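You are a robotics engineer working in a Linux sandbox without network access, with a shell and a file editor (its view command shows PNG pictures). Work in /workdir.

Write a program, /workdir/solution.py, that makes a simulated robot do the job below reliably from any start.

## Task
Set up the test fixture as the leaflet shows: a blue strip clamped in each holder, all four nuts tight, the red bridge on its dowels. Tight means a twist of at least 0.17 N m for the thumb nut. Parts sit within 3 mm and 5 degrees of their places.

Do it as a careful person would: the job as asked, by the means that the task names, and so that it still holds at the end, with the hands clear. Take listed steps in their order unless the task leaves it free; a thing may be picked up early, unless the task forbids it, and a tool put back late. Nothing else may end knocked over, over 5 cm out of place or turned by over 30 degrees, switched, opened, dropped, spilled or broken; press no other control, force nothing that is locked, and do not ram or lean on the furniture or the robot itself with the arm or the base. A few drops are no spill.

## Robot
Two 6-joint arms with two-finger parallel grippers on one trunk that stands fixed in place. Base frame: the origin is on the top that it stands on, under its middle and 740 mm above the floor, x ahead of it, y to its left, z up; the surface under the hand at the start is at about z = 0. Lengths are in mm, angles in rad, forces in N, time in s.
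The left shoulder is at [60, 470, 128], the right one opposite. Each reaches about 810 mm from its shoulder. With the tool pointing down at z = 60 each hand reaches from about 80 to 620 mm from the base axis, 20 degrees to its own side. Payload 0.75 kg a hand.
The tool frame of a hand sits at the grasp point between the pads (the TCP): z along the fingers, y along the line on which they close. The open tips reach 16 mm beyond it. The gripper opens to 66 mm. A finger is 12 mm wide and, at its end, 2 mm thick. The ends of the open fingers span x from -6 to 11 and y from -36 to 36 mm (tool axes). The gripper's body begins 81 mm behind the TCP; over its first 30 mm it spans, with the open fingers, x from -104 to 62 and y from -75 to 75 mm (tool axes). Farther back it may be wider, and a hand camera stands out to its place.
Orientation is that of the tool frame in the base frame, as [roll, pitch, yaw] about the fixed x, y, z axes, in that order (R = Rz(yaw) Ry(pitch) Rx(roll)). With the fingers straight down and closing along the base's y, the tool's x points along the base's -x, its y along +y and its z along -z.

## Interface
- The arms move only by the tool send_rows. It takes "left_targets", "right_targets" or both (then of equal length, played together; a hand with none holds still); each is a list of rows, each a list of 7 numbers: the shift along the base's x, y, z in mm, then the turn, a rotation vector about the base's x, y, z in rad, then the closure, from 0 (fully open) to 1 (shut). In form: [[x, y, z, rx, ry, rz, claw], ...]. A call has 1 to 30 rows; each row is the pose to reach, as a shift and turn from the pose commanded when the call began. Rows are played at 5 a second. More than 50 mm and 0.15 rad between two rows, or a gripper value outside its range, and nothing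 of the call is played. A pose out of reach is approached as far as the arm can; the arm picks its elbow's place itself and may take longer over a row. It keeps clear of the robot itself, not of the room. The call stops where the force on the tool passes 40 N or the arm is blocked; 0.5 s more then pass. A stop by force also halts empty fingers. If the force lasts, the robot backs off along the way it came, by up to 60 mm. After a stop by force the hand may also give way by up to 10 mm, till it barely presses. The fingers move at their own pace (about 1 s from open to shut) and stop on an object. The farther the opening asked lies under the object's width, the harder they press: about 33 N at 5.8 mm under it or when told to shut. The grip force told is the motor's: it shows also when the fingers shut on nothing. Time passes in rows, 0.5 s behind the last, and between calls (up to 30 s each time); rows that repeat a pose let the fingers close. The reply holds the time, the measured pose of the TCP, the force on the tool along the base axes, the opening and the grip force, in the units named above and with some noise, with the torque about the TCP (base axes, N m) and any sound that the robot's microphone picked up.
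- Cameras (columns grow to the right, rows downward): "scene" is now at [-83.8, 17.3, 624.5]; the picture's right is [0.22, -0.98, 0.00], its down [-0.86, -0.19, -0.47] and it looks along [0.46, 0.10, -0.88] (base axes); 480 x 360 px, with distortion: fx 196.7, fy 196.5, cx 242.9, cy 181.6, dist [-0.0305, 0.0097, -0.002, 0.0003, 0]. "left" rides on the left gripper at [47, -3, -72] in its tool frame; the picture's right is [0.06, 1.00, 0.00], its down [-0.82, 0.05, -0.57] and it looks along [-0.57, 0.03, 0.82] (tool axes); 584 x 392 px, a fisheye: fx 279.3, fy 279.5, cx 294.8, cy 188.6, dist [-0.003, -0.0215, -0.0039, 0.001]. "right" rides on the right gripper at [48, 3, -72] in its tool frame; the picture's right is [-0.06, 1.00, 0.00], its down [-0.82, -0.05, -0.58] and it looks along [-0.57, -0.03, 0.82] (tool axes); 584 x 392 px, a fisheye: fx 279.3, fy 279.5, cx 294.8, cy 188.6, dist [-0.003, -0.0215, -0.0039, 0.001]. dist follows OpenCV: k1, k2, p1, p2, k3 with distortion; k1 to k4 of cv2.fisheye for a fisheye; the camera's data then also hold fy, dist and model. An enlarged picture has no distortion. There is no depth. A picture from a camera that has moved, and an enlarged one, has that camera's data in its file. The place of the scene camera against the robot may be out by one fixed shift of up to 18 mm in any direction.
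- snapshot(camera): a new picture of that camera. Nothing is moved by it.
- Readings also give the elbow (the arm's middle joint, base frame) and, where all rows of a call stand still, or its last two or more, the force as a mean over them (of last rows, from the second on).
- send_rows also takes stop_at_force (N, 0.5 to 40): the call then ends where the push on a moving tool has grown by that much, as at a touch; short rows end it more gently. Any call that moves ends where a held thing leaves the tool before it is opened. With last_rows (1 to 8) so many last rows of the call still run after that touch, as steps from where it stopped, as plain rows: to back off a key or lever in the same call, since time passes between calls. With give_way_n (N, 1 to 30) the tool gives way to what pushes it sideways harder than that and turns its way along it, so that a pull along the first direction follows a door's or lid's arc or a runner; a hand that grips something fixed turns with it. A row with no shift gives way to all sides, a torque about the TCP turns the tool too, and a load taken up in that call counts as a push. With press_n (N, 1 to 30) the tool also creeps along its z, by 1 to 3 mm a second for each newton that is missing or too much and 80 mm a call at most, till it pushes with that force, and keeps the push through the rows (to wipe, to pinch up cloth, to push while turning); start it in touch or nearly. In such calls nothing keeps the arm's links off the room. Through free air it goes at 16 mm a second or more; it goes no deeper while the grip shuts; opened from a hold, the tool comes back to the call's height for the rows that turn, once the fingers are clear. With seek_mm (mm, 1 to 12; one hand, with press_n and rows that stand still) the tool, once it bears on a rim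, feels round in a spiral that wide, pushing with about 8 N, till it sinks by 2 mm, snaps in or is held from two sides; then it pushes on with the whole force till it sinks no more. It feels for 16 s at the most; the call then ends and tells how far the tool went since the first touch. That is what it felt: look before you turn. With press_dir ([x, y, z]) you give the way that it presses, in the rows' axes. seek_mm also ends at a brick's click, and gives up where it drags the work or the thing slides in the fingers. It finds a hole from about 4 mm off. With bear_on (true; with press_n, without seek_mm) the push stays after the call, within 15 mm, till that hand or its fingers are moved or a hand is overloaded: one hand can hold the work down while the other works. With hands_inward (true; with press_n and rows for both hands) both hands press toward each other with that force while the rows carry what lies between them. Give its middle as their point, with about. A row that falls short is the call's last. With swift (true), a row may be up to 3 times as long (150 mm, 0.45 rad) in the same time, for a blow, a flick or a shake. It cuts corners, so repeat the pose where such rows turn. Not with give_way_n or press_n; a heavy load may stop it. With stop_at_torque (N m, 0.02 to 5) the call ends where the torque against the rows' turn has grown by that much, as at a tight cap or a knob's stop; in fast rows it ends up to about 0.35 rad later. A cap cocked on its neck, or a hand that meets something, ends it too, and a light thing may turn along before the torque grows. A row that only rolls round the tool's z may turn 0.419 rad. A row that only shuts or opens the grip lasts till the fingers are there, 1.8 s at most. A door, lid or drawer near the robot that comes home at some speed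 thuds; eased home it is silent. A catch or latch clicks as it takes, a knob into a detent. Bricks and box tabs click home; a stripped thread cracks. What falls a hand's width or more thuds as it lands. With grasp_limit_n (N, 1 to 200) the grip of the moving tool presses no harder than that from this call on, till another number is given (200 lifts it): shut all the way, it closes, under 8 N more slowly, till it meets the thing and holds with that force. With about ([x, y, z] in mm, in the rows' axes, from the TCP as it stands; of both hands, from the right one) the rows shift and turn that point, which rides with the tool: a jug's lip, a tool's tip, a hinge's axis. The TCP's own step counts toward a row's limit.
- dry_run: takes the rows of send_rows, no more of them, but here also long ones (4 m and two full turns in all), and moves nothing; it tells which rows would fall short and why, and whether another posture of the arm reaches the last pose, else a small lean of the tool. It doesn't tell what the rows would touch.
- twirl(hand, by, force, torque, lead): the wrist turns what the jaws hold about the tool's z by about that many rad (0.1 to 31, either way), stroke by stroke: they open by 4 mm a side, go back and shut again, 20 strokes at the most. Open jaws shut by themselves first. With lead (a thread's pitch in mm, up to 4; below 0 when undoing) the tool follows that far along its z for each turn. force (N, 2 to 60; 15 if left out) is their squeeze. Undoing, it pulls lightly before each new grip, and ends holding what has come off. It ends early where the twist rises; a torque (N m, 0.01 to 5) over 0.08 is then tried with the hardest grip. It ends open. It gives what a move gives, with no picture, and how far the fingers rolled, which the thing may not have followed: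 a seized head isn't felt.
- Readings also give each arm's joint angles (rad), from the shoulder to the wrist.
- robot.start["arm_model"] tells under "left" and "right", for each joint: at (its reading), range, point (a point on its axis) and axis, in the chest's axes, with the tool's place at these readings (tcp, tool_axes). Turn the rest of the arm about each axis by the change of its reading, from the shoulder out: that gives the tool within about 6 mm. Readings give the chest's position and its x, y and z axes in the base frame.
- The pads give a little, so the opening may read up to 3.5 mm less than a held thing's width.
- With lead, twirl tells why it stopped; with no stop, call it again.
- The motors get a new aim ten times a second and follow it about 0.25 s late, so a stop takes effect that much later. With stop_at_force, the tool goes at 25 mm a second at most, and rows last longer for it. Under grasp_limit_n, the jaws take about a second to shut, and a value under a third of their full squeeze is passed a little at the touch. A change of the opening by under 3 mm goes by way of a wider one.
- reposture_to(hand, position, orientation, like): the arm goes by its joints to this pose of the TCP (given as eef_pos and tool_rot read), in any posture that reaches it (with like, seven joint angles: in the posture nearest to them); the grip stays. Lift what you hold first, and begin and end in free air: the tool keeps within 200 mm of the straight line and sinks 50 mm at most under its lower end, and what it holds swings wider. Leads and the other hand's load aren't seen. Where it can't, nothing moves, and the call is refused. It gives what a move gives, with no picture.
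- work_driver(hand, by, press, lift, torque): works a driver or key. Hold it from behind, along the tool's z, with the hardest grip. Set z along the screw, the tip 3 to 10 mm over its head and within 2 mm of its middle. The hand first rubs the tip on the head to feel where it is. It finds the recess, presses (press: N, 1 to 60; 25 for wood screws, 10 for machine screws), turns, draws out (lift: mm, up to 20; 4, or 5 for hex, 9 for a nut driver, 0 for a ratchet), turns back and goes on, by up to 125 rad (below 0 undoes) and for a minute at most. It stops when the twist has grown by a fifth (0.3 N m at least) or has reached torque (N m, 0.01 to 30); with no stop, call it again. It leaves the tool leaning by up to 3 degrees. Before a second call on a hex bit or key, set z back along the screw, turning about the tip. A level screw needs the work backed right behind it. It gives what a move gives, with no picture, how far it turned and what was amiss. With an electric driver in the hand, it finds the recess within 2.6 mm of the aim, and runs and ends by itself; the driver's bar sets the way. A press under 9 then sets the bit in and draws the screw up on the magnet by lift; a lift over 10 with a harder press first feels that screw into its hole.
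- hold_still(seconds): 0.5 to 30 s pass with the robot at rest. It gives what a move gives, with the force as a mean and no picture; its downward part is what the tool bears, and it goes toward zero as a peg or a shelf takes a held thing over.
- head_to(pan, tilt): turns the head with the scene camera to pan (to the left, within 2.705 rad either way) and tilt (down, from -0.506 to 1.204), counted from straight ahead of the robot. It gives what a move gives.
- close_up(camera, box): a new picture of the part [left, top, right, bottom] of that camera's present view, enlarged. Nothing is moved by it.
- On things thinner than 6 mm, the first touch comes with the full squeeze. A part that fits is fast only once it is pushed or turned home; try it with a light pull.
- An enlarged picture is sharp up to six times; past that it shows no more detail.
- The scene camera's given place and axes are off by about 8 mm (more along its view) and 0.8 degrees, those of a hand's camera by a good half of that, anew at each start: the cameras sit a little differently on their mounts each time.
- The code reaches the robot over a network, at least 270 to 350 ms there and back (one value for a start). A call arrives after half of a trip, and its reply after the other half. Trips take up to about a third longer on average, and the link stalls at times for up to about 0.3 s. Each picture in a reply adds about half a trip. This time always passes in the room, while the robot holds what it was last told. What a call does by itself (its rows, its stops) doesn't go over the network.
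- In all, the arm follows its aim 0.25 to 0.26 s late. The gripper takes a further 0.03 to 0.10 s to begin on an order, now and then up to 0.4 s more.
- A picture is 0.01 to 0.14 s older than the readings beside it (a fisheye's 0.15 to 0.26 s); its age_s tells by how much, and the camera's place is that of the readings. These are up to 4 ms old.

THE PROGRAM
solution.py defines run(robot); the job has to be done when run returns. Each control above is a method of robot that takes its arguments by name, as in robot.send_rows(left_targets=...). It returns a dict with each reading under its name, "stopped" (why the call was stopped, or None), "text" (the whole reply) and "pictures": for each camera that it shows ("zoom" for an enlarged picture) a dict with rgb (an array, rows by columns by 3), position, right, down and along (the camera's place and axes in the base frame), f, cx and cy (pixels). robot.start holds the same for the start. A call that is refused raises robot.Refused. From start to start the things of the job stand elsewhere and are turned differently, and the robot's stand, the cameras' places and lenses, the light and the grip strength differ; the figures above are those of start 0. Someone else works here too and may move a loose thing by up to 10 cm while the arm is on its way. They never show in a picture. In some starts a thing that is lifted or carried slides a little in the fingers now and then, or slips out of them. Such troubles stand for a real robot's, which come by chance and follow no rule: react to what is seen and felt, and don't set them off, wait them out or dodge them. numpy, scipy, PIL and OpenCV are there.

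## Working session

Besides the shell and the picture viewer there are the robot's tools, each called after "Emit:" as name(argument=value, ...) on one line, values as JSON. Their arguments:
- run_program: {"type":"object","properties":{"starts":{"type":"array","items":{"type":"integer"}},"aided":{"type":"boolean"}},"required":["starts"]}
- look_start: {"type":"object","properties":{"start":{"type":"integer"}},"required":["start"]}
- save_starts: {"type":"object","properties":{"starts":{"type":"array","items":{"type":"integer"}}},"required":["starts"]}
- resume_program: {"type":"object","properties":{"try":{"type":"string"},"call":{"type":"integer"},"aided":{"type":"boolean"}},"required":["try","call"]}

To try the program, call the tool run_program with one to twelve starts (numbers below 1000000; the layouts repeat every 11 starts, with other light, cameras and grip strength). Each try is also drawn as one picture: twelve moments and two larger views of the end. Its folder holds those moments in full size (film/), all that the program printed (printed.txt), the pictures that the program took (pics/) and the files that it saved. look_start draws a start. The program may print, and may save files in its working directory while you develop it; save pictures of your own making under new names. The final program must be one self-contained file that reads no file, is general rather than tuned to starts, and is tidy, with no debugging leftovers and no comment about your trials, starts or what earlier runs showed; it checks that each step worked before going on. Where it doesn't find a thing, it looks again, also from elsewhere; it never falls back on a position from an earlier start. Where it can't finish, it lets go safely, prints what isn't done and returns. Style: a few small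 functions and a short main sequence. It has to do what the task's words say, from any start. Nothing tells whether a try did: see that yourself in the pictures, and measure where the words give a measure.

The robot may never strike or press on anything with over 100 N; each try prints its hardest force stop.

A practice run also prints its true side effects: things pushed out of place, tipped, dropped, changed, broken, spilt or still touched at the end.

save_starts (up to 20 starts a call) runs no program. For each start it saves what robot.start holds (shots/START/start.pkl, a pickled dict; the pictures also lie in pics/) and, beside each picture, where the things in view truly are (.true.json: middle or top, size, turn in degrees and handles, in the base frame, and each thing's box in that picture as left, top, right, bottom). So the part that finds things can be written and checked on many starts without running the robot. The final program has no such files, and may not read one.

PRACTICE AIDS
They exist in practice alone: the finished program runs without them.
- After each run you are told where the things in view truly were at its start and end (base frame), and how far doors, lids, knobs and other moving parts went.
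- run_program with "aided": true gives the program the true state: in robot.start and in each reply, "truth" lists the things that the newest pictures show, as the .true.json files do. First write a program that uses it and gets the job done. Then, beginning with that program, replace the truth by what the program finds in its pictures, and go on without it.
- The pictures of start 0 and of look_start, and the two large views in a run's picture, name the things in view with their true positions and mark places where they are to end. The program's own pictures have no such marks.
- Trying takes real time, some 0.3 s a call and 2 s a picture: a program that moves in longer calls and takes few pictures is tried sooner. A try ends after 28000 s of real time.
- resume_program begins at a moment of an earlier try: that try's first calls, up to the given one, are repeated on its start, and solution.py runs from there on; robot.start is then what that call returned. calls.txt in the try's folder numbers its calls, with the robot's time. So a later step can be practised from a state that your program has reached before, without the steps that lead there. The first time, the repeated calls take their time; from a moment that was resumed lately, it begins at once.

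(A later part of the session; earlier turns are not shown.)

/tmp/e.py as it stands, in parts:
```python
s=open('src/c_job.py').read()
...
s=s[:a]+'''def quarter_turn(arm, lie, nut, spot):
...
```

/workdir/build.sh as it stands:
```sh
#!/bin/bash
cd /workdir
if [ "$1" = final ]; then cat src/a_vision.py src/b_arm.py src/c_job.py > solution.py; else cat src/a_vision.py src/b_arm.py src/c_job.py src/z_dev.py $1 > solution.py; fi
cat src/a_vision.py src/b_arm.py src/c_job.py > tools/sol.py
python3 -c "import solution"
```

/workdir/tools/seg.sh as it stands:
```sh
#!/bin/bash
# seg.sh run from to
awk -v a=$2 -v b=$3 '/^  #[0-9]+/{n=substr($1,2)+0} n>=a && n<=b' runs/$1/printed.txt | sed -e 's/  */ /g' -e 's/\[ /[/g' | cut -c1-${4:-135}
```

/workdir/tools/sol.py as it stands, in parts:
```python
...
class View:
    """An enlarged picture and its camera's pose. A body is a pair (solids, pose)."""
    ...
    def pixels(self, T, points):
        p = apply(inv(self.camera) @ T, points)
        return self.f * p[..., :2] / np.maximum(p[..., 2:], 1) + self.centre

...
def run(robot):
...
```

View /workdir/tmp/m.png

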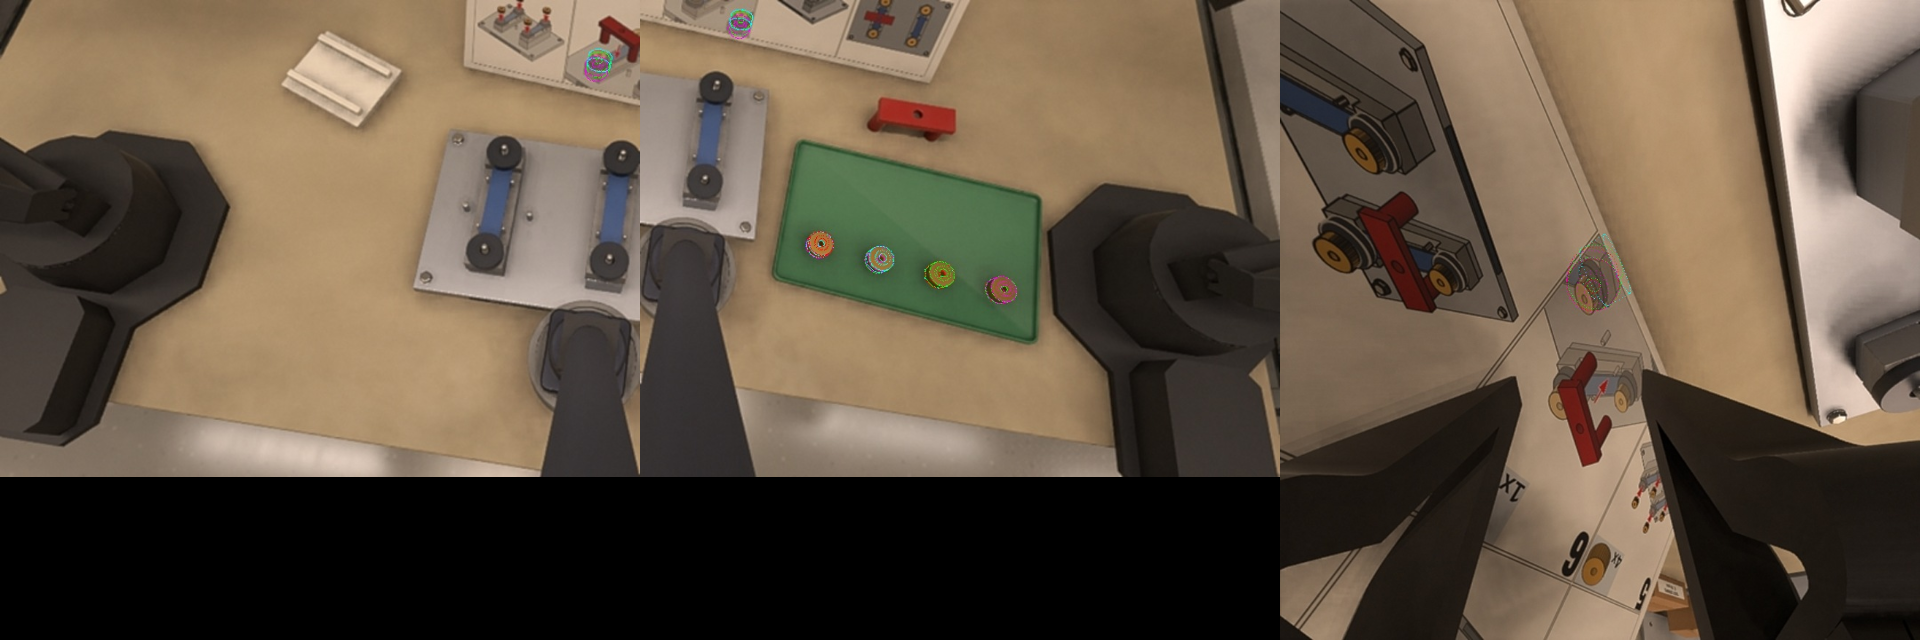

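```bash
cd /workdir && ./build.sh && cat > exp/col1.py <<'EOF'
import os; os.environ['OMP_NUM_THREADS']='1'; os.environ['OPENBLAS_NUM_THREADS']='1'
import sys,pickle,glob; sys.path.insert(0,'tools')
from sol import *
np.set_printoptions(precision=2,suppress=True,linewidth=200)
from multiprocessing import Pool
def chroma(v,T):
    uv = v.pixels(T, [[(x, y, 12) for x in range(-6, 7) for y in range(-6, 7)]])
    p = cv2.remap(v.rgb, uv.astype(np.float32), None, cv2.INTER_LINEAR)[0].astype(float)
    r,g,b=p.mean(0)
    c=(p[:,:2].min(1)-p[:,2])/(p.sum(1)+1)
    return (min(r, g) - b)/(r + g + b), np.median(c)
def f(run):
    D=pickle.load(open(run+'/log.pkl','rb')); pics={e['n']:e['reply']['pictures']['zoom'] for e in D['log'] if e['call']=='close_up'}
    cam={e['n']:e['args']['camera'][0] for e in D['log'] if e['call']=='close_up'}
    out=[]
    for e in D['log']:
        if e['call']=='fit' and e['who']=='find' and e['name'] in('lying nut','thumb nut') and e['fit']['score']>.45:
            T=e['fit']['pose']
            v=View(pics[e['n']]); v.camera=e['camera']
            out.append((run[5:],e['n'],cam[e['n']],e['name'][0],e['fit']['score'],T[:3,3],*chroma(v,T)))
    return out
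if __name__=='__main__':
    with Pool(4) as p: R=sum(p.map(f,sorted(glob.glob('runs/02[345]_*'))),[])
    good=[r for r in R if r[4]>.72]
    for c in 's','lr':
        a=np.array([r[6:] for r in good if r[2] in c]); print(c,len(a),np.percentile(a,[0,1,10,50,100],axis=0).T)
    seen=[]
    for r in R:
        if r[4]<=.72 and not any(s[:2]==r[:2] and norm(s[5]-r[5])<18 for s in seen+good):
            seen.append(r); print(r[0][:3],r[0][-2:],*r[1:4],f"{r[4]:.2f}",r[5].round(),f"{r[6]:.3f} {r[7]:.3f}")
EOF
python3 exp/col1.py; tools/seg.sh 025_start80 415 440 120 | grep "ident\|TROU"; tools/seg.sh 025_start87 436 446 150 | grep "ident\|TROU\|move"
```

```text
s 102 [[0.19 0.19 0.19 0.2  0.22]
 [0.18 0.18 0.19 0.2  0.22]]
lr 288 [[0.12 0.13 0.16 0.19 0.26]
 [0.13 0.15 0.17 0.19 0.25]]
023 31 3 s t 0.63 [ -45. -307.    5.] 0.224 0.223
023 31 329 l l 0.46 [355. 161.   0.] 0.061 0.050
023 31 329 l t 0.48 [312. 183.  46.] 0.068 0.064
023 31 337 l t 0.53 [438. 273.  79.] 0.195 0.198
023 31 340 r t 0.48 [172. -76.  64.] 0.011 0.009
023 31 453 l l 0.46 [356. 161.   0.] 0.062 0.053
023 31 453 l t 0.47 [312. 183.  46.] 0.068 0.060
023 31 459 l t 0.49 [301. 176.  40.] 0.048 0.045
023 31 461 l t 0.53 [439. 273.  78.] 0.196 0.200
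023 31 461 l t 0.55 [177. 104.  55.] 0.200 0.197
023 31 464 r t 0.46 [170. -75.  64.] 0.010 0.009
023 31 576 l l 0.51 [356. 165.   1.] 0.077 0.079
023 31 576 l t 0.47 [309. 185.  49.] 0.065 0.053
023 31 584 l t 0.53 [439. 273.  78.] 0.191 0.195
023 31 584 l t 0.64 [176. 108.  62.] 0.196 0.194
023 31 587 r t 0.45 [177. -56.  44.] 0.012 0.011
023 31 587 r t 0.47 [171. -76.  64.] 0.011 0.010
023 31 590 r t 0.48 [ 68. -61.  60.] 0.009 0.009
023 31 590 r t 0.50 [67. 63. 65.] 0.138 0.132
023 31 723 r t 0.56 [  64. -234.   11.] 0.197 0.224
023 31 732 s t 0.52 [  63. -233.    4.] 0.200 0.210
023 31 735 l l 0.47 [355. 162.   1.] 0.062 0.052
023 31 743 l t 0.52 [439. 272.  78.] 0.194 0.198
023 31 743 l t 0.48 [172. 119.  65.] 0.186 0.192
023 31 746 r t 0.47 [170. -77.  64.] 0.012 0.010
023 31 749 r t 0.50 [67. 63. 66.] 0.142 0.131
023 31 749 r t 0.47 [ 67. -62.  59.] 0.008 0.007
024 31 3 s t 0.63 [ -45. -307.    5.] 0.223 0.222
024 31 106 r t 0.55 [  62. -233.   10.] 0.215 0.229
025 80 380 s t 0.71 [  33. -232.    4.] 0.195 0.189
025 81 384 s t 0.48 [-102.  160.    4.] 0.018 0.018
025 81 385 s t 0.71 [  54. -264.    4.] 0.196 0.190
025 81 385 s t 0.69 [  58. -204.    4.] 0.195 0.190
025 82 423 s l 0.53 [327.  36.   5.] 0.085 0.085
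025 82 424 s t 0.52 [304. -19.   4.] 0.071 0.062
025 82 438 r l 0.46 [296. -19.  13.] 0.061 0.060
025 82 441 r l 0.46 [300. -18.  13.] 0.063 0.059
025 84 434 s t 0.72 [  24. -242.    4.] 0.203 0.201
025 85 374 s t 0.69 [60. 58.  4.] 0.003 0.000
025 87 436 s t 0.48 [328. 189.   4.] 0.072 0.061
025 87 437 s t 0.71 [  42. -276.    4.] 0.204 0.197
025 87 437 s t 0.68 [  52. -217.    4.] 0.205 0.198
025 89 351 s t 0.71 [258. 205.   5.] 0.199 0.197
025 89 351 s t 0.62 [55. 62.  4.] 0.030 0.030
025 90 373 s t 0.71 [269. 210.   5.] 0.203 0.199
025 90 373 s t 0.61 [74. 68.  4.] 0.038 0.038
 ident thumb nut score 0.90 at [34.34 -231.44 4.29] 0
TROUBLE #431 the thumb nut is not where it was
 ident thumb nut score 0.85 at [70.25 -346.47 3.49] 0
 ident thumb nut score 0.84 at [100.56 -252.23 3.78] 0
 ident thumb nut score 0.77 at [51.22 -288.71 4.06] 0
 ident lying nut score 0.53 at [330.58 189.67 3.69] 178
 ident thumb nut score 0.80 at [31.72 -335.29 4.02] 0
 ident thumb nut score 0.71 at [41.54 -275.63 4.36] 0
 ident thumb nut score 0.72 at [61.72 -157.53 3.68] 0
 ident thumb nut score 0.68 at [51.67 -216.59 4. ] 0
 #441 t712 move l [72.3 -214.9 -100.2] -> [331.2 192. 125.6] [-0.3 0.7 -45.7] F [-6.1, 7.2, -0.8] 0.09 gap 37.9 
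 #442 t714 move l [1. -4.8 -32.1] -> [335.7 184.5 100.3] [0.2 -1.3 -46.7] F [-0.1, 0.2, 7.6] 0.03 gap 37.9 
 ident thumb nut score 0.43 at [331.76 178.45 0.64] 0
TROUBLE #443 the thumb nut is not where it was
 #445 t730 move l [0.8 0.2 54.7] -> [333.7 185.3 139.1] [0.3 0.9 -46.9] F [1.9, -1.8, -6.5] -0.04 gap 37.9 
 #446 t733 move l [-72. 220.4 79.2] -> [263.6 396.8 231.6] [0.2 -1.3 -22.7] F [7.1, -2.9, 3.6] 0.01 gap 37.9 
```

```bash
cd /workdir && python3 tools/nutyaw.py <<'EOF'
025_start80 -72 N -125 -106 -121 -105
025_start81 -95 N -147 -139 -170 -146
025_start82 -96 N -145 -141 -165 -142
025_start83 -93 N -146 -137 -150 -144
025_start84 -97 N -151 -106 -156 -152
025_start85 83 F 13 16 -2 -6
025_start87 -100 N -149 -140 -153 -149
025_start88 -92 N -154 -147 -157 -164
025_start89 94 F 27 29 -3 8
025_start90 84 F 10 17 -10 -7
025_start91 -72 N -138 -115 -127 -107
EOF
cat tools/wring.py; python3 tools/wring.py runs/025_start8[048] runs/025_start91 2>&1 | cut -c1-200 | head -50
```

```text
025_start80  32 T0.24 |  41 T0.32 |  30 T0.29 |  34 T0.30
025_start81  39 T0.45 |  40 T0.43 |  58 T0.43 |  43 T0.34
025_start82  37 T0.35 |  41 T0.39 |  51 T0.32 |  36 T0.36
025_start83  34 T0.23 |  33 T0.30 |  30 T0.28 |  30 T0.30
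025_start84  39 T0.38 |   0 T0.07 |  35 T0.34 |  38 T0.44
025_start85  37 T0.34 |  37 T0.40 |  35 T0.33 |  40 T0.39
025_start87  37 T0.37 |  37 T0.38 |  33 T0.31 |  35 T0.31
025_start88  43 T0.43 |  44 T0.35 |  38 T0.35 |  53 T0.38
025_start89  32 T0.31 |  34 T0.29 |  46 T0.26 |  35 T0.29
025_start90  38 T0.35 |  34 T0.41 |  40 T0.35 |  38 T0.35
025_start91  45 T0.34 |  35 T0.32 |  38 T0.29 |  38 T0.29
import pickle, numpy as np, sys, glob
for d in sorted(sum((glob.glob('runs/'+a) for a in sys.argv[1:]), [])):
    L=[e for e in pickle.load(open(f'{d}/log.pkl','rb'))['log'] if 'reply' in e]; print(d)
    seq=[]
    def flush():
        if seq: print('  ', seq[0], ' '.join(seq[1:]))
        seq.clear()
    for p,e in zip(L,L[1:]):
        s='left' if 'left_targets' in e['args'] else 'right'
        rows=e['args'].get(s+'_targets')
        if e['call']=='send_rows' and len(rows)==3 and abs(np.linalg.norm(rows[0][3:6])-.12)<1e-3 and np.linalg.norm(rows[0][:3])==0:
            r=e['reply']
            if not seq: p0=np.array(p['reply'][s+'_eef_pos']); seq.append(f"{s[0]}#{e['n']} g{p['reply'][s+'_gripper_force']:.0f} t0={p['reply'][s+'_wrist_torque'][2]:.2f}|")
            seq.append(f"{100*r[s+'_wrist_torque'][2]:.0f}({np.linalg.norm((r[s+'_eef_pos']-p0)[:2]):.1f})")
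        else: flush()
```

```bash
cd /workdir && cat tools/nutyaw.py | head -40; python3 tools/wring.py '025_start8[48]' | sed 's/([0-9.]*)//g' | cut -c1-100; grep "=====.*tighten\|TROUBLE" runs/025_start8[48]/printed.txt | cut -c14-120
```

```text
"""angle by which each nut ended beyond the yaw at which it was put on its stud"""
import re, numpy as np, sys
pat=re.compile(r'#(\d+) t\d+ (\w+) ([lr]) \[.*?\] -> \[(.*?)\] \[(.*?)\] F \[.*?\] (\S+) gap (\S+)')
def parse(d):
    step=None; out={}; tq={}
    for line in open(f'runs/{d}/printed.txt'):
        if line.startswith('====='): step=line; last=None; pick=None
        m=pat.search(line)
        if not m or not step: continue
        pos=np.array(m[4].split(),float); yaw=float(m[5].split()[2]); gap=float(m[7])
        if 'install thumb nut' in step:
            if m[2]=='grip' and 20<gap<26: pick=yaw
            if m[2]=='grip' and gap>30 and pick is not None and last: out[tuple(last[0][:2].round())]=(pick,last[1]); pick=None
        if m[2] in('wring','twist'):
            if last[2] not in('wring','twist'): key=tuple(pos[:2].round()); tq[key]=[]
            tq[key].append(float(m[6]))
        last=(pos,yaw,m[2])
    return out,tq
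N=[(180,102),(80,102),(180,-8),(80,-8)]; F=[(70,-52),(170,-52),(70,58),(170,58)]
wrap=lambda a,p=360:(a+p/2)%p-p/2
for line in sys.stdin:
    d,y0,lay,*ends=line.split(); y0=float(y0); t,tq=parse(d); res=[]
    for pl,e in zip(N if lay=='N' else F,map(float,ends)):
        near=lambda D:min(D,key=lambda k:np.hypot(k[0]-pl[0],k[1]-pl[1]))
        pick,rel=t[near(t)]; snap=wrap(pick-y0,30); q=np.array(tq[near(tq)])
        res.append(f"{wrap(y0+rel-pick-e):3.0f} T{np.convolve(q,[.5,.5]).max():.2f}")
    print(d,' | '.join(res))
runs/025_start84
   l#588 g33 t0=0.01| 35 29 18 8 38 31 27 10 24
   l#612 g33 t0=-0.05| 43 33 23 10 37 39 26 15 25
   l#634 g34 t0=-0.03| 37 33 14 0 33 37 31 19 9
   l#689 g33 t0=-0.04| 4 6 11 4 10 6 17 27 28
   l#710 g33 t0=-0.02| 25 24 18 12 11 23 25 16 15
   l#731 g33 t0=0.00| 10 9 9 11 10 9 12 6 7
   l#753 g34 t0=-0.01| 7 7 4 6 6 4 3 4 6
   l#775 g33 t0=0.01| 3 7 4 1 -1 -4 3 4 -2
   l#797 g33 t0=-0.02| 9 8 8 11 11 9 4 6 8
   l#819 g32 t0=-0.04| -2 6 -3 5 5 3 3 9 7
   l#840 g33 t0=-0.01| 5 7 11 1 3 4 8 8 -2
   l#883 g33 t0=-0.01| 6 8 26 38 13 12 16 40 22
   l#905 g33 t0=-0.01| 21 5 22 34 26 15 20 36 23
   l#927 g33 t0=0.02| 18 13 32 37 21 12 22 48 48
   r#993 g34 t0=-0.01| 33 21 13 10 31 38 23 9 15
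   r#1015 g33 t0=0.00| 26 28 21 14 15 32 36 14 6
   r#1036 g33 t0=-0.02| 25 36 27 16 14 30 28 20 13
   r#1106 g33 t0=-0.04| 20 11 13 39 35 31 18 7 37
   r#1135 g33 t0=0.03| 36 25 15 13 35 30 24 13 27
   r#1157 g33 t0=0.04| 35 33 21 3 35 45 40 48 35
runs/025_start88
   l#702 g33 t0=0.00| 39 32 26 9 42 36 22 10 32
   l#725 g33 t0=-0.04| 37 29 29 10 25 35 37 14 12
   l#749 g33 t0=-0.03| 31 37 27 14 27 48 39 16 8
   l#815 g34 t0=0.06| 15 20 32 38 33 24 14 27 38
   l#836 g34 t0=0.06| 30 28 8 28 39 29 22 14 39
   l#857 g33 t0=-0.02| 36 22 13 20 40 31 18 14 32
   r#923 g34 t0=0.02| 36 28 23 14 35 46 33 19 16
   r#944 g33 t0=-0.02| 34 36 31 18 26 40 34 26 12
   r#966 g33 t0=0.00| 22 39 32 21 15 31 37 25 16
   r#1024 g33 t0=0.03| 8 8 4 6 3 5 2 4 5
   r#1046 g33 t0=-0.01| 3 5 7 5 -1 11 3 5 5
   r#1070 g33 t0=-0.02| 2 3 1 10 11 12 12 5 1
   r#1091 g33 t0=0.02| 9 8 4 2 10 4 5 7 1
   r#1113 g33 t0=-0.05| 8 2 2 4 1 7 2 11 2
   r#1134 g33 t0=0.01| 0 -1 5 2 2 4 3 8 6
   r#1155 g33 t0=-0.01| 3 1 5 8 2 5 1 5 7
   r#1177 g34 t0=0.00| 4 4 7 2 -1 4 6 0 3
   r#1213 g33 t0=-0.01| 2 5 4 1 6 2 3 0 6
   r#1236 g34 t0=0.01| 2 3 1 9 4 5 -2 0 9
   r#1257 g33 t0=0.00| 0 1 6 5 5 3 8 12 11
   r#1280 g33 t0=0.03| 9 12 17 26 28 39 40 28 16
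   r#1302 g33 t0=0.01| 7 28 36 33 15 18 38 31 24
   r#1324 g33 t0=0.02| 16 24 39 23 21 14 32 44 29
t84/printed.txt:TROUBLE #93 the strip holder cannot be taken as it lies
t84/printed.txt:TROUBLE #428 stopped in row 8 (right hand): the held thing left the tool; the commanded pos
t84/printed.txt:===== #532 t871 tighten [50.  52.  56.8]
t84/printed.txt:===== #645 t1099 tighten [-50.   52.   56.8]
t84/printed.txt:TROUBLE #850 a thumb nut does not get tight
t84/printed.txt:===== #850 t1457 tighten [-50.   52.   56.8]
t84/printed.txt:===== #938 t1602 tighten [ 50.  -58.   78.8]
t84/printed.txt:===== #1047 t1829 tighten [-50.  -58.   78.8]
t88/printed.txt:TROUBLE #93 the strip holder cannot be taken as it lies
t88/printed.txt:TROUBLE #206 the strip does not sit in its place
t88/printed.txt:TROUBLE #237 the strip does not sit in its place
t88/printed.txt:TROUBLE #307 stopped in row 9 (right hand): the held thing left the tool; the commanded pos
t88/printed.txt:TROUBLE #413 stopped in row 8 (right hand): the held thing left the tool; the commanded pos
t88/printed.txt:===== #642 t1023 tighten [50.  52.  56.8]
t88/printed.txt:===== #760 t1257 tighten [-50.   52.   56.8]
t88/printed.txt:===== #868 t1471 tighten [ 50.  -58.   78.8]
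t88/printed.txt:===== #977 t1700 tighten [-50.  -58.   78.8]
t88/printed.txt:TROUBLE #1187 a thumb nut does not get tight
t88/printed.txt:===== #1187 t2067 tighten [-50.  -58.   78.8]
```

```bash
cd /workdir && tools/seg.sh 025_start84 645 735 175 | grep -v "fit learn\|step_down" | cut -c1-170 | head -75; tools/seg.sh 025_start88 977 1024 175 | grep "roll\|pinching"
```

```text
 #645 close_up left
 fit inspect thumb nut score 0.82 size 280 d [0.43 -0.46 -0.54 -0.91 -0.09 0.04] at [183.35 98.23 50.26]
===== #645 t1099 tighten [-50. 52. 56.8]
 #646 t1102 grip l [0. 0. 0.] -> [184. 99.3 116.1] [-1. 1.3 -105.9] F [1.6, -3.3, -5.5] 0.0 gap 38.3 
 #647 t1104 rise l [-0.3 0.1 22.1] -> [184. 99.2 137.3] [-1.1 1.4 -105.7] F [0.1, -1.3, -6.8] 0.01 gap 38.3 
 #648 t1109 move l [-102.3 1. 17.2] -> [86.2 97.7 159.8] [2.3 -3.1 48.4] F [1.1, -4.6, 0.6] -0.02 gap 38.3 
 #649 t1110 reposture l [0 0 0] -> [84.8 99.9 140.5] [0.9 -1.5 48.7] F [2.5, -12.3, 1.6] -0.07 gap 38.3 
 #650 t1112 move l [-1.1 -0.8 -36.3] -> [82.1 100.7 111.2] [-0.4 0.9 48.8] F [0.4, -3.5, 3.4] -0.04 gap 38.3 
 #651 close_up left
 fit pinching thumb nut score 0.76 size 296 d [0.04 0.06 2.85 0.13 0.08 0. ] at [82.97 99.53 56.65]
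 #652 t1116 move l [1. -0.8 -21.1] -> [81.8 99.4 91.5] [-0.2 0.3 48.7] F [0.4, 1.4, 3.2] 0.0 gap 38.3 
 > come_down 3 calls [0.63 -0.08 -0.34 -0.18 -0.37 -0.17]
 #656 t1122 grip l [0. 0. 0.] -> [84.4 98.8 78.6] [-0.5 0.2 48.7] F [0.5, 0.8, 3.5] -0.02 gap 23.7 
 #657 t1123 run_down l [0. 0. -3.] -> [84.4 98.8 78.6] [-0.5 0.2 48.7] F [2.0, -4.0, 12.5] -0.09 gap 23.7 
 #658 t1125 roll l [0. 0. 0.] -> [85.5 100.1 77.8] [0.3 -0.3 -105. ] F [1.1, 1.8, 13.6] 0.05 gap 23.7 
 #659 t1128 roll l [0. 0. 0.] -> [83.3 99.5 75. ] [-0.4 -0.1 47.6] F [-0.7, -2.9, 3.9] -0.07 gap 33.7 
 #660 t1132 roll l [0. 0. 0.] -> [85.2 99.9 74.3] [0.3 -0.1 -105.2] F [1.9, 1.9, 1.9] 0.11 gap 23.5 
 #661 t1135 roll l [0. 0. 0.] -> [83. 100.2 74.1] [-0.3 -0.1 47.3] F [-0.5, 0.0, 3.7] -0.01 gap 33.4 
 #662 t1139 roll l [0. 0. 0.] -> [85.1 99.9 73.8] [0.4 -0.1 -105.2] F [1.7, 2.7, -0.2] 0.12 gap 23.2 
 #663 t1142 roll l [0. 0. 0.] -> [82. 100.4 73.5] [0. -0.1 47.3] F [-0.6, 1.4, 0.3] -0.03 gap 34.3 
 #664 t1146 roll l [0. 0. 0.] -> [85.5 99.8 73.2] [0.3 -0.1 -105.4] F [1.3, -0.2, 0.4] 0.07 gap 23.2 
 #665 t1149 roll l [0. 0. 0.] -> [82.7 100.1 73.1] [-0.1 -0. 48. ] F [-0.1, -0.6, 1.7] -0.04 gap 34.1 
 #666 t1153 roll l [0. 0. 0.] -> [85.1 99.2 72.9] [0.3 -0.1 -105.2] F [1.3, 1.0, -0.1] 0.1 gap 23.0 
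 #667 t1156 roll l [0. 0. 0.] -> [82.5 100. 72.7] [-0.1 -0.1 47.3] F [-0.3, -0.9, 2.3] -0.07 gap 34.1 
 #668 t1160 roll l [0. 0. 0.] -> [85.2 99.5 72.6] [0.3 -0. -105.1] F [1.3, -1.1, 0.5] 0.11 gap 23.3 
 #669 t1163 roll l [0. 0. 0.] -> [83.1 100.5 72.3] [-0.1 -0.4 47.4] F [-0.3, 0.2, -0.3] 0.0 gap 34.2 
 #670 t1166 roll l [0. 0. 0.] -> [85. 99.3 72.1] [0.3 -0.2 -105. ] F [1.1, -1.6, 0.5] 0.1 gap 23.0 
 #671 t1169 roll l [0. 0. 0.] -> [82.7 100.4 72.2] [-0.1 -0.3 47.4] F [0.8, -3.2, 1.0] -0.06 gap 34.2 
 #672 t1172 roll l [0. 0. 0.] -> [85.2 99.2 72. ] [0.3 -0.1 -105.3] F [0.6, 2.0, 0.3] 0.14 gap 23.1 
 #673 t1174 roll l [0. 0. 0.] -> [82.6 100.9 71.8] [0.1 -0.4 47.8] F [0.0, 0.3, -0.4] 0.05 gap 34.1 
 #674 t1177 roll l [0. 0. 0.] -> [85.1 98.5 71.7] [0.3 -0.4 -105.6] F [1.2, -5.0, 0.7] 0.11 gap 23.3 
 #675 t1180 roll l [0. 0. 0.] -> [83.3 100.7 71.8] [0.1 -0.2 47.8] F [0.5, 1.6, -1.3] 0.03 gap 34.2 
 #676 t1184 roll l [0. 0. 0.] -> [85.2 99.2 71.6] [0.1 -0.2 -56.4] F [-0.2, -1.2, 0.4] -0.15 gap 23.3 stopped in row 8 (left hand): the torque grew by the amount asked; t
 #677 t1185 grip l [0. 0. 0.] -> [85.2 99.2 71.6] [0.2 -0.3 -55.5] F [0.4, -0.6, -0.2] 0.02 gap 38.4 
 #678 t1188 move l [-1.1 0.2 55.3] -> [84.7 100.6 118.9] [0.7 0.8 -55.5] F [0.7, -1.7, -7.0] 0.0 gap 38.4 
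 #679 t1189 grip l [0. 0. 0.] -> [85. 100.1 119.9] [0.6 0.7 -55.5] F [-0.8, -0.8, -6.4] -0.04 gap 38.4 
 #680 t1190 rise l [-0.3 0.1 18.2] -> [84.7 99.6 137.5] [0.7 0.8 -55.3] F [0.1, -3.6, -6.3] 0.01 gap 38.4 
 #681 t1192 move l [0.2 -2.2 16.9] -> [85.4 96.9 152.7] [0.2 -0.4 -44.2] F [1.1, -0.7, -6.7] 0.06 gap 38.4 
 #682 t1193 reposture l [0 0 0] -> [84.5 98.5 147.8] [0.2 0.2 -44.2] F [-0.5, -1.1, 4.3] -0.03 gap 38.4 
 #683 t1195 move l [1.3 -1.3 -43.7] -> [84.9 97.6 105.6] [0.2 0.1 -44.3] F [-0.3, -1.1, 5.5] -0.06 gap 38.4 
 #684 close_up left
 fit pinching thumb nut score 0.73 size 305 d [0.19 0.12 -0.81 -0.04 0.14 0.01] at [83.12 99.58 52.99]
 #685 t1198 move l [1.5 -0.4 -18.5] -> [84.9 97.1 86.5] [-0.1 0.2 -44. ] F [0.5, -1.2, 5.3] 0.0 gap 38.4 
 > come_down 2 calls [0.11 -0.56 0.16 0.09 0.24 -0.12]
 #688 t1203 grip l [0. 0. 0.] -> [86.2 97.8 75.2] [0.1 0.3 -44.1] F [0.7, -0.7, 5.7] -0.04 gap 23.6 
 #689 t1204 wring l [0. 0. 0.] -> [86.2 97.3 75. ] [0. 0.2 -50.3] F [0.5, -4.2, 7.1] 0.04 gap 23.6 
 #690 t1206 wring l [0. 0. 0.] -> [85.9 96.9 75. ] [-0.1 0.1 -56.9] F [-0.2, -3.0, 7.0] 0.06 gap 23.1 
 #691 t1207 wring l [0. 0. 0.] -> [85.6 96.6 74.9] [-0.2 -0.1 -63.7] F [0.4, -3.0, 7.2] 0.11 gap 23.0 
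 #692 t1208 wring l [0. 0. 0.] -> [85.3 96.6 74.8] [-0.2 -0.1 -70.5] F [-1.2, -5.1, 4.9] 0.04 gap 23.0 
 #693 t1210 wring l [0. 0. 0.] -> [84.9 96.6 74.8] [-0.2 -0.1 -77.7] F [-1.0, -0.3, 0.6] 0.1 gap 23.0 
 #694 t1211 wring l [0. 0. 0.] -> [84.5 96.4 74.8] [-0.2 -0.2 -84.7] F [-0.8, 1.6, 0.6] 0.06 gap 23.0 
 #695 t1213 wring l [0. 0. 0.] -> [84.2 96.2 74.9] [-0.1 -0.2 -91.1] F [-1.8, -0.6, 3.3] 0.17 gap 23.0 
 #696 t1214 wring l [0. 0. 0.] -> [84. 96.4 74.7] [-0.2 -0.3 -97.3] F [-2.4, 1.8, 1.3] 0.27 gap 23.1 
 #697 t1216 wring l [0. 0. 0.] -> [83.6 96.4 74.7] [-0.4 -0.2 -103.8] F [-2.3, -2.4, 3.4] 0.28 gap 23.5 
 #698 t1217 grip l [0. 0. 0.] -> [84.7 96.9 74.4] [0.1 -0.1 -105.9] F [0.2, 0.2, 2.0] 0.07 gap 38.8 
 #699 t1220 move l [-1. 0.2 55.4] -> [85.5 99.7 119.7] [-0.6 1.5 -105.9] F [1.1, -1.6, -7.3] 0.07 gap 38.8 
 #700 t1221 grip l [0. 0. 0.] -> [85.7 99.6 120.1] [-0.5 1.4 -105.9] F [0.3, -2.7, -6.8] 0.07 gap 38.8 
 #701 t1223 rise l [-0.2 0.1 18. ] -> [86.1 98.7 137. ] [-0.5 1.5 -105.7] F [-0.3, -1.3, -6.4] 0.05 gap 38.8 
 #702 t1226 move l [-1.1 -1.2 17.4] -> [85.7 96.7 156.2] [1.8 -0.8 -44.6] F [1.9, -8.1, -1.4] -0.04 gap 38.8 
 #703 t1227 reposture l [0 0 0] -> [84.3 98.4 147.4] [0.7 0.2 -44.2] F [0.9, -2.3, 4.7] -0.06 gap 38.8 
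 #704 t1229 move l [1.4 -1.3 -43.3] -> [84.8 98. 105.2] [-0.3 0. -44.1] F [-0.5, -1.2, 4.1] -0.06 gap 38.8 
 #705 close_up left
 fit pinching thumb nut score 0.74 size 307 d [0.17 0.32 -0.95 -0.09 0.12 -0. ] at [83.09 99.78 52.85]
 #706 t1232 move l [0.4 -0.8 -17.9] -> [85.2 96.8 87.2] [-0.3 -0.1 -44.2] F [-0.4, -1.5, 6.0] 0.0 gap 38.8 
 > come_down 2 calls [0.18 -0.21 0.7 0.14 0.23 -0.14]
 #709 t1236 grip l [0. 0. 0.] -> [86. 97.6 75.2] [0.2 0.3 -44.2] F [0.0, 0.1, 6.9] -0.02 gap 23.3 
 #710 t1238 wring l [0. 0. 0.] -> [85.9 97.4 75.3] [0. 0.2 -48.5] F [-0.4, 1.0, 6.8] 0.25 gap 23.7 
 #711 t1239 wring l [0. 0. 0.] -> [85.6 97.2 75.3] [-0.1 0.3 -55.7] F [-0.1, -4.4, 8.3] 0.24 gap 23.8 
 #712 t1240 wring l [0. 0. 0.] -> [85.4 97.2 75. ] [-0.1 0.1 -63.2] F [0.3, -1.1, 6.0] 0.18 gap 23.7 
 #713 t1242 wring l [0. 0. 0.] -> [85.1 97. 75. ] [-0.1 0. -70.8] F [0.2, -0.6, 5.2] 0.12 gap 23.7 
 #714 t1243 wring l [0. 0. 0.] -> [84.9 96.8 74.9] [-0.2 -0. -77.4] F [-0.6, -4.2, 6.8] 0.11 gap 23.2 
 #715 t1245 wring l [0. 0. 0.] -> [84.8 96.8 74.9] [-0.1 -0. -83.7] F [-1.2, -0.8, 1.6] 0.23 gap 23.2 
 #716 t1246 wring l [0. 0. 0.] -> [84.4 96.8 74.8] [-0.2 -0.1 -90.8] F [-2.0, 2.2, 3.0] 0.25 gap 23.2 
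 #717 t1248 wring l [0. 0. 0.] -> [84.2 96.8 74.9] [-0.2 -0.1 -97.5] F [-0.3, -0.5, 1.0] 0.16 gap 23.2 
 #718 t1249 wring l [0. 0. 0.] -> [83.9 96.8 74.9] [-0.3 -0.2 -104.5] F [-0.7, -4.1, 4.6] 0.15 gap 23.2 
 fit pinching thumb nut score 0.73 size 323 d [-0.03 0.2 2.28 -0.07 -0.22 0.01] at [88.31 -18.77 78.08]
 #990 t1722 roll r [0. 0. 0.] -> [89.1 -19.4 99.5] [1.1 0.5 -48.4] F [-0.5, 8.2, 11.9] 0.11 gap 23.2 
 #991 t1726 roll r [0. 0. 0.] -> [89. -20.8 94.6] [-0.5 -0.4 105.3] F [-1.2, -2.5, 0.8] 0.01 gap 33.6 
 #992 t1729 roll r [0. 0. 0.] -> [87.8 -18. 94.6] [1.2 0.5 -48. ] F [0.4, 7.7, 1.1] 0.04 gap 23.3 
 #993 t1732 roll r [0. 0. 0.] -> [89. -20.7 94. ] [-0.6 -0.3 105. ] F [0.3, -1.8, 1.9] 0.0 gap 33.9 
 #994 t1736 roll r [0. 0. 0.] -> [88.2 -18.1 93.4] [1. 0.4 -48.3] F [-0.8, -3.0, -3.0] 0.07 gap 22.9 
 #995 t1739 roll r [0. 0. 0.] -> [88.5 -20.7 92.7] [-0.5 -0.2 105.4] F [-0.3, 2.4, 1.3] 0.05 gap 34.2 
 #996 t1743 roll r [0. 0. 0.] -> [88. -17.9 92.3] [1. 0.4 -48.6] F [0.3, 8.7, 0.0] 0.05 gap 23.2 
 #997 t1746 roll r [0. 0. 0.] -> [88.5 -21.8 91.4] [-0.4 0.1 105.5] F [-1.1, -5.1, -1.5] -0.03 gap 34.0 
 #998 t1750 roll r [0. 0. 0.] -> [87.3 -17.4 91.3] [1. 0.7 -47.9] F [0.8, 9.7, -1.2] 0.07 gap 23.0 
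 #999 t1753 roll r [0. 0. 0.] -> [89.6 -21.3 91.3] [-0.5 -0. 104.5] F [0.1, -0.8, 0.0] -0.06 gap 34.3 
 #1000 t1757 roll r [0. 0. 0.] -> [87.4 -17.4 91. ] [1. 0.5 -47.9] F [-0.1, 1.8, -0.4] 0.1 gap 23.5 
 #1001 t1760 roll r [0. 0. 0.] -> [89. -21.4 90.7] [-0.4 0.1 105.1] F [-0.2, 0.7, -0.7] 0.0 gap 34.4 
 #1002 t1764 roll r [0. 0. 0.] -> [87.4 -17.5 90.6] [0.9 0.4 -48.2] F [0.7, 1.3, -0.5] 0.07 gap 23.2 
 #1003 t1767 roll r [0. 0. 0.] -> [88.6 -21.9 89.9] [-0.3 0.3 105.1] F [0.1, 0.4, -2.3] 0.0 gap 34.2 
 #1004 t1770 roll r [0. 0. 0.] -> [87.3 -17.3 89.9] [0.9 0.5 -48.1] F [-1.2, 2.7, -0.3] 0.07 gap 23.5 
 #1005 t1772 roll r [0. 0. 0.] -> [88.5 -20.6 88.8] [-0.5 -0.1 105.1] F [1.3, 4.5, -0.4] 0.03 gap 34.3 
 #1006 t1775 roll r [0. 0. 0.] -> [86. -16. 90.2] [1.2 0.7 -47.9] F [0.0, 5.4, -3.2] 0.1 gap 23.2 
 #1007 t1778 roll r [0. 0. 0.] -> [88. -20.9 89.7] [-0.4 0.1 104.9] F [-0.5, 2.0, -1.2] -0.01 gap 34.1 
 #1008 t1782 roll r [0. 0. 0.] -> [87.8 -17.7 89.7] [0.8 0.4 -47.8] F [-0.5, 4.4, 0.1] 0.08 gap 23.1 
 #1009 t1785 roll r [0. 0. 0.] -> [89.7 -20.8 89.8] [-0.5 0.1 104.4] F [0.4, 2.7, -0.8] -0.04 gap 34.2 
 #1010 t1789 roll r [0. 0. 0.] -> [87.1 -19.7 89.9] [0.3 -0.4 19.8] F [-0.5, -7.8, 0.9] -0.02 gap 23.1 stopped in row 6 (right hand): the torque grew by the amount asked; the 
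 fit pinching thumb nut score 0.68 size 319 d [0.08 0.29 -1.18 0.14 -0.1 0.01] at [88.41 -18.69 74.62]
```

```bash
cd /workdir && tools/seg.sh 025_start84 532 940 175 | grep "pinching\|inspect\|TROU\|stopped\|sound\|heard\|crack" | cut -c1-150; tools/seg.sh 025_start84 731 760 175 | grep wring | cut -c1-130;  tools/seg.sh 025_start84 850 884 175 | grep "roll" | cut -c1-150; grep -ho "sound[^#]*\|heard[^#]*" runs/025_*/printed.txt | cut -c1-60 | sort | uniq -c
```

```text
 fit inspect thumb nut score 0.87 size 293 d [0.28 0.11 -0.47 0.32 -0.73 0.01] at [82.35 -10.42 78.33]
 fit pinching thumb nut score 0.76 size 308 d [0.31 0.45 2.67 -0.16 -0.02 -0. ] at [183.23 99.14 56.47]
 #574 t988 roll l [0. 0. 0.] -> [185.4 98.6 72.8] [-0. 0.2 -38.5] F [0.3, 0.2, 1.5] -0.26 gap 23.2 stopped in row 6 (left hand): the torque grew by th
 fit pinching thumb nut score 0.73 size 303 d [0.38 0.1 -3.15 -0.17 -0.04 -0. ] at [183.3 98.8 50.65]
 fit pinching thumb nut score 0.71 size 302 d [0.32 0.08 -3.16 -0.2 -0.14 -0. ] at [183.24 98.78 50.64]
 fit pinching thumb nut score 0.72 size 304 d [0.26 0.05 -3.04 -0.16 -0.1 -0. ] at [183.18 98.74 50.76]
 fit inspect thumb nut score 0.82 size 280 d [0.43 -0.46 -0.54 -0.91 -0.09 0.04] at [183.35 98.23 50.26]
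 fit pinching thumb nut score 0.76 size 296 d [0.04 0.06 2.85 0.13 0.08 0. ] at [82.97 99.53 56.65]
 #676 t1184 roll l [0. 0. 0.] -> [85.2 99.2 71.6] [0.1 -0.2 -56.4] F [-0.2, -1.2, 0.4] -0.15 gap 23.3 stopped in row 8 (left hand): the torque grew by
 fit pinching thumb nut score 0.73 size 305 d [0.19 0.12 -0.81 -0.04 0.14 0.01] at [83.12 99.58 52.99]
 fit pinching thumb nut score 0.74 size 307 d [0.17 0.32 -0.95 -0.09 0.12 -0. ] at [83.09 99.78 52.85]
 fit pinching thumb nut score 0.73 size 308 d [0.21 0.41 -1.16 -0.07 0.1 0. ] at [83.13 99.87 52.64]
 fit pinching thumb nut score 0.74 size 306 d [0.16 0.41 -1.19 -0.12 0.18 0. ] at [83.09 99.87 52.61]
 fit pinching thumb nut score 0.73 size 306 d [0.18 0.41 -1.32 -0.09 0.17 0.01] at [83.11 99.88 52.48]
 fit pinching thumb nut score 0.70 size 306 d [0.16 0.51 -1.51 -0.13 0.13 -0. ] at [83.08 99.98 52.29]
 fit pinching thumb nut score 0.71 size 304 d [0.11 0.46 -1.68 -0.11 0.08 -0. ] at [83.03 99.92 52.12]
 fit pinching thumb nut score 0.72 size 308 d [0.17 0.48 -1.88 -0.14 0.14 0.01] at [83.09 99.95 51.92]
TROUBLE #850 a thumb nut does not get tight
 fit pinching thumb nut score 0.72 size 287 d [-0.13 0.38 -1.78 0.12 -0.02 -0.01] at [82.79 99.85 52.02]
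 #869 t1495 roll l [0. 0. 0.] -> [83.9 102.9 69.9] [0. 0.5 -64.5] F [-0.3, 0.9, 5.2] -0.04 gap 23.3 stopped in row 8 (left hand): the torque grew by t
 fit pinching thumb nut score 0.71 size 303 d [0.19 0.47 -2.75 -0.13 0.14 -0.01] at [83.12 99.93 51.05]
 fit pinching thumb nut score 0.68 size 303 d [0.11 0.53 -2.61 -0.14 0.1 -0. ] at [83.03 99.99 51.19]
 fit pinching thumb nut score 0.65 size 302 d [0.05 0.59 -2.56 -0.23 -0.19 -0. ] at [82.97 100.06 51.24]
 fit inspect thumb nut score 0.78 size 275 d [0.14 0.01 -0.39 -1.17 0.39 0.02] at [83.06 99.47 50.41]
 #731 t1271 wring l [0. 0. 0.] -> [85.1 98.3 74.7] [-0.2 0.3 -50.6] F [-0.4, 4.9, 1.5] 0.1 gap 23.2 
 #732 t1272 wring l [0. 0. 0.] -> [85. 98.2 74.7] [-0.2 0.2 -57.1] F [-0.2, 1.6, 2.4] 0.09 gap 23.2 
 #733 t1274 wring l [0. 0. 0.] -> [84.8 98.3 74.7] [-0.3 0.2 -64.5] F [0.3, -0.3, 4.3] 0.09 gap 23.2 
 #734 t1275 wring l [0. 0. 0.] -> [84.7 98.1 74.6] [-0.3 0.2 -71. ] F [0.1, 4.9, 2.0] 0.11 gap 23.2 
 #735 t1276 wring l [0. 0. 0.] -> [84.9 98.4 74.6] [-0.3 0.1 -77.9] F [0.2, 1.0, 3.6] 0.1 gap 23.2 
 #736 t1278 wring l [0. 0. 0.] -> [84.8 98.4 74.7] [-0.3 0.1 -84.7] F [-0.1, 1.1, 3.7] 0.09 gap 23.2 
 #737 t1279 wring l [0. 0. 0.] -> [84.6 98.3 74.6] [-0.4 0.1 -92. ] F [-1.1, 2.1, 2.3] 0.12 gap 23.2 
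 #738 t1281 wring l [0. 0. 0.] -> [84.4 98.3 74.7] [-0.3 -0. -98.7] F [-0.4, 1.4, 3.6] 0.06 gap 23.2 
 #739 t1282 wring l [0. 0. 0.] -> [84.2 98.2 74.4] [-0.4 0. -105.7] F [-0.5, -0.8, 5.1] 0.07 gap 23.2 
 #753 t1305 wring l [0. 0. 0.] -> [85.4 98.5 73.8] [-0. 0.3 -50.4] F [-0.2, 1.7, 7.0] 0.07 gap 23.4 
 #754 t1306 wring l [0. 0. 0.] -> [85.2 98.3 73.8] [0. 0.2 -57.6] F [0.9, 0.3, 7.2] 0.07 gap 23.4 
 #755 t1308 wring l [0. 0. 0.] -> [85. 98.2 73.7] [-0. 0.2 -64.6] F [-0.4, 5.1, 5.2] 0.04 gap 23.4 
 #756 t1309 wring l [0. 0. 0.] -> [84.8 98.1 73.8] [0. 0.2 -71.6] F [-0.3, 3.2, 5.9] 0.06 gap 23.4 
 #757 t1310 wring l [0. 0. 0.] -> [84.6 98.1 73.8] [-0. 0.1 -78.3] F [0.1, 4.2, 4.5] 0.06 gap 23.4 
 #758 t1312 wring l [0. 0. 0.] -> [84.4 98.1 73.7] [-0.1 0.2 -85. ] F [-0.5, 4.7, 2.7] 0.04 gap 23.4 
 #759 t1313 wring l [0. 0. 0.] -> [84.4 97.9 73.7] [-0.1 0.2 -92.2] F [-0.6, 4.4, 2.2] 0.03 gap 23.4 
 #760 t1315 wring l [0. 0. 0.] -> [84.2 98. 73.7] [-0.1 0.2 -99.1] F [-0.8, 3.7, 2.8] 0.04 gap 23.4 
 #867 t1488 roll l [0. 0. 0.] -> [85.6 101.5 71.8] [0.1 -0.1 -105.2] F [1.1, 2.9, 7.9] 0.11 gap 23.4 
 #868 t1492 roll l [0. 0. 0.] -> [83.2 100.2 70.5] [-0.1 0.4 48.2] F [0.5, -2.9, 3.2] 0.0 gap 34.1 
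 #869 t1495 roll l [0. 0. 0.] -> [83.9 102.9 69.9] [0. 0.5 -64.5] F [-0.3, 0.9, 5.2] -0.04 gap 23.3 stopped in row 8 (left hand): the torque grew by t
```

```bash
cd /workdir && tools/seg.sh 025_start88 170 270 150 | grep "=====\|genexpr\|see_held\|inspect\|TROU\|> lower\|ident" | cut -c1-130; ls runs/025_start88/fit_0{19,20,22,23}*.jpg | xargs -n1 basename | tr '\n' ' '
```

```text
 > lower 5 calls [0.8 -0.02 0.13 0.4 -0.25 -0.17]
 fit inspect strip score 1.01 size 399 d [0.34 0.12 0.17 -0.01 0.27 -0.02] at [138.68 -18.74 61.37]
===== #175 t277 install strip
 ident strip score 1.02 at [184.5 291.61 19.61] -7
 ident strip score 1.02 at [185.35 291.99 19.74] -7
 fit <genexpr> strip score 0.98 size 369 d [1.11 1.06 0.06 -0.33 0.13 0. ] at [139.34 91.89 77.19]
 fit <genexpr> strip score 0.98 size 369 d [1.11 1.05 0.08 -0.92 0.15 -0. ] at [139.34 91.87 77.21]
 fit see_held strip holder score 0.70 size 575 d [-0.17 0.35 0.05 -0. 0.02 0.36] at [137.9 91.5 22.05]
 fit <genexpr> strip score 0.98 size 369 d [0.33 0. 0.03 -0.13 0.06 -0. ] at [137.37 91.77 51.33]
 fit <genexpr> strip score 0.98 size 369 d [0.33 -0. 0.04 -0.34 0.07 -0. ] at [137.37 91.77 51.33]
 fit see_held strip holder score 0.65 size 650 d [0.01 -0.13 -0.08 0. 0.08 0.03] at [137.91 91.37 21.98]
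 > lower 4 calls [0.31 -0.23 0.79 0.44 -0.3 -0.04]
 fit inspect strip score 1.01 size 356 d [-0.61 -0.09 1.11 0.07 1.35 0.23] at [137.47 91.05 40.31]
TROUBLE #206 the strip does not sit in its place
===== #206 t328 install strip
 ident strip score 1.01 at [136.94 91.09 39.76] 0
 ident strip score 1.01 at [137.91 91.14 39.79] 0
 fit <genexpr> strip score 0.98 size 365 d [0.47 1.09 1.2 -0.16 1.59 0.16] at [139.78 91.2 86.26]
 fit <genexpr> strip score 0.98 size 365 d [0.44 1.08 1.3 -0.47 1.73 0.16] at [139.76 91.19 86.35]
 fit see_held strip holder score 0.73 size 575 d [-0.13 0.29 0.05 0. 0.02 0.48] at [137.95 91.43 22.05]
 fit <genexpr> strip score 0.97 size 365 d [-0.13 0.11 0.55 -0.07 0.3 -0.05] at [137.88 91.5 52.23]
 fit <genexpr> strip score 0.97 size 365 d [-0.14 0.11 0.58 -0.17 0.33 -0.05] at [137.87 91.5 52.25]
 fit see_held strip holder score 0.64 size 631 d [0.04 -0.12 -0.06 0. 0.07 -0.05] at [137.98 91.31 22. ]
 > lower 4 calls [-0.66 0.48 0.94 0.17 0.88 0.17]
 fit inspect strip score 1.01 size 347 d [-1.04 0.55 0.96 -0.01 1.66 0.46] at [137.04 91.7 40.16]
TROUBLE #237 the strip does not sit in its place
===== #237 t373 install strip
 ident strip score 1.01 at [135.93 91.76 40.88] 1
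 ident strip score 1.00 at [137.92 91.81 39.5 ] 1
 fit <genexpr> strip score 0.97 size 365 d [1.09 1. 3.1 -0.17 2.29 -0.33] at [138.74 91.57 85.7 ]
 fit <genexpr> strip score 0.97 size 365 d [1.04 0.99 3.24 -0.52 2.5 -0.32] at [138.7 91.57 85.85]
 fit see_held strip holder score 0.74 size 460 d [0.08 -0.38 0.06 -0. 0.02 -0.2 ] at [138.16 90.76 22.06]
 fit <genexpr> strip score 0.96 size 368 d [0.05 -0.11 0.36 -0.04 0.27 0.06] at [137.3 89.79 51.58]
 fit <genexpr> strip score 0.96 size 368 d [0.05 -0.11 0.38 -0.13 0.29 0.06] at [137.3 89.78 51.6 ]
 fit see_held strip holder score 0.66 size 654 d [-0.08 0.2 -0.07 -0. 0.07 0.25] at [138.08 90.96 21.98]
fit_0193.jpg fit_0197.jpg fit_0206.jpg fit_0226.jpg fit_0229.jpg fit_0237.jpg 
```

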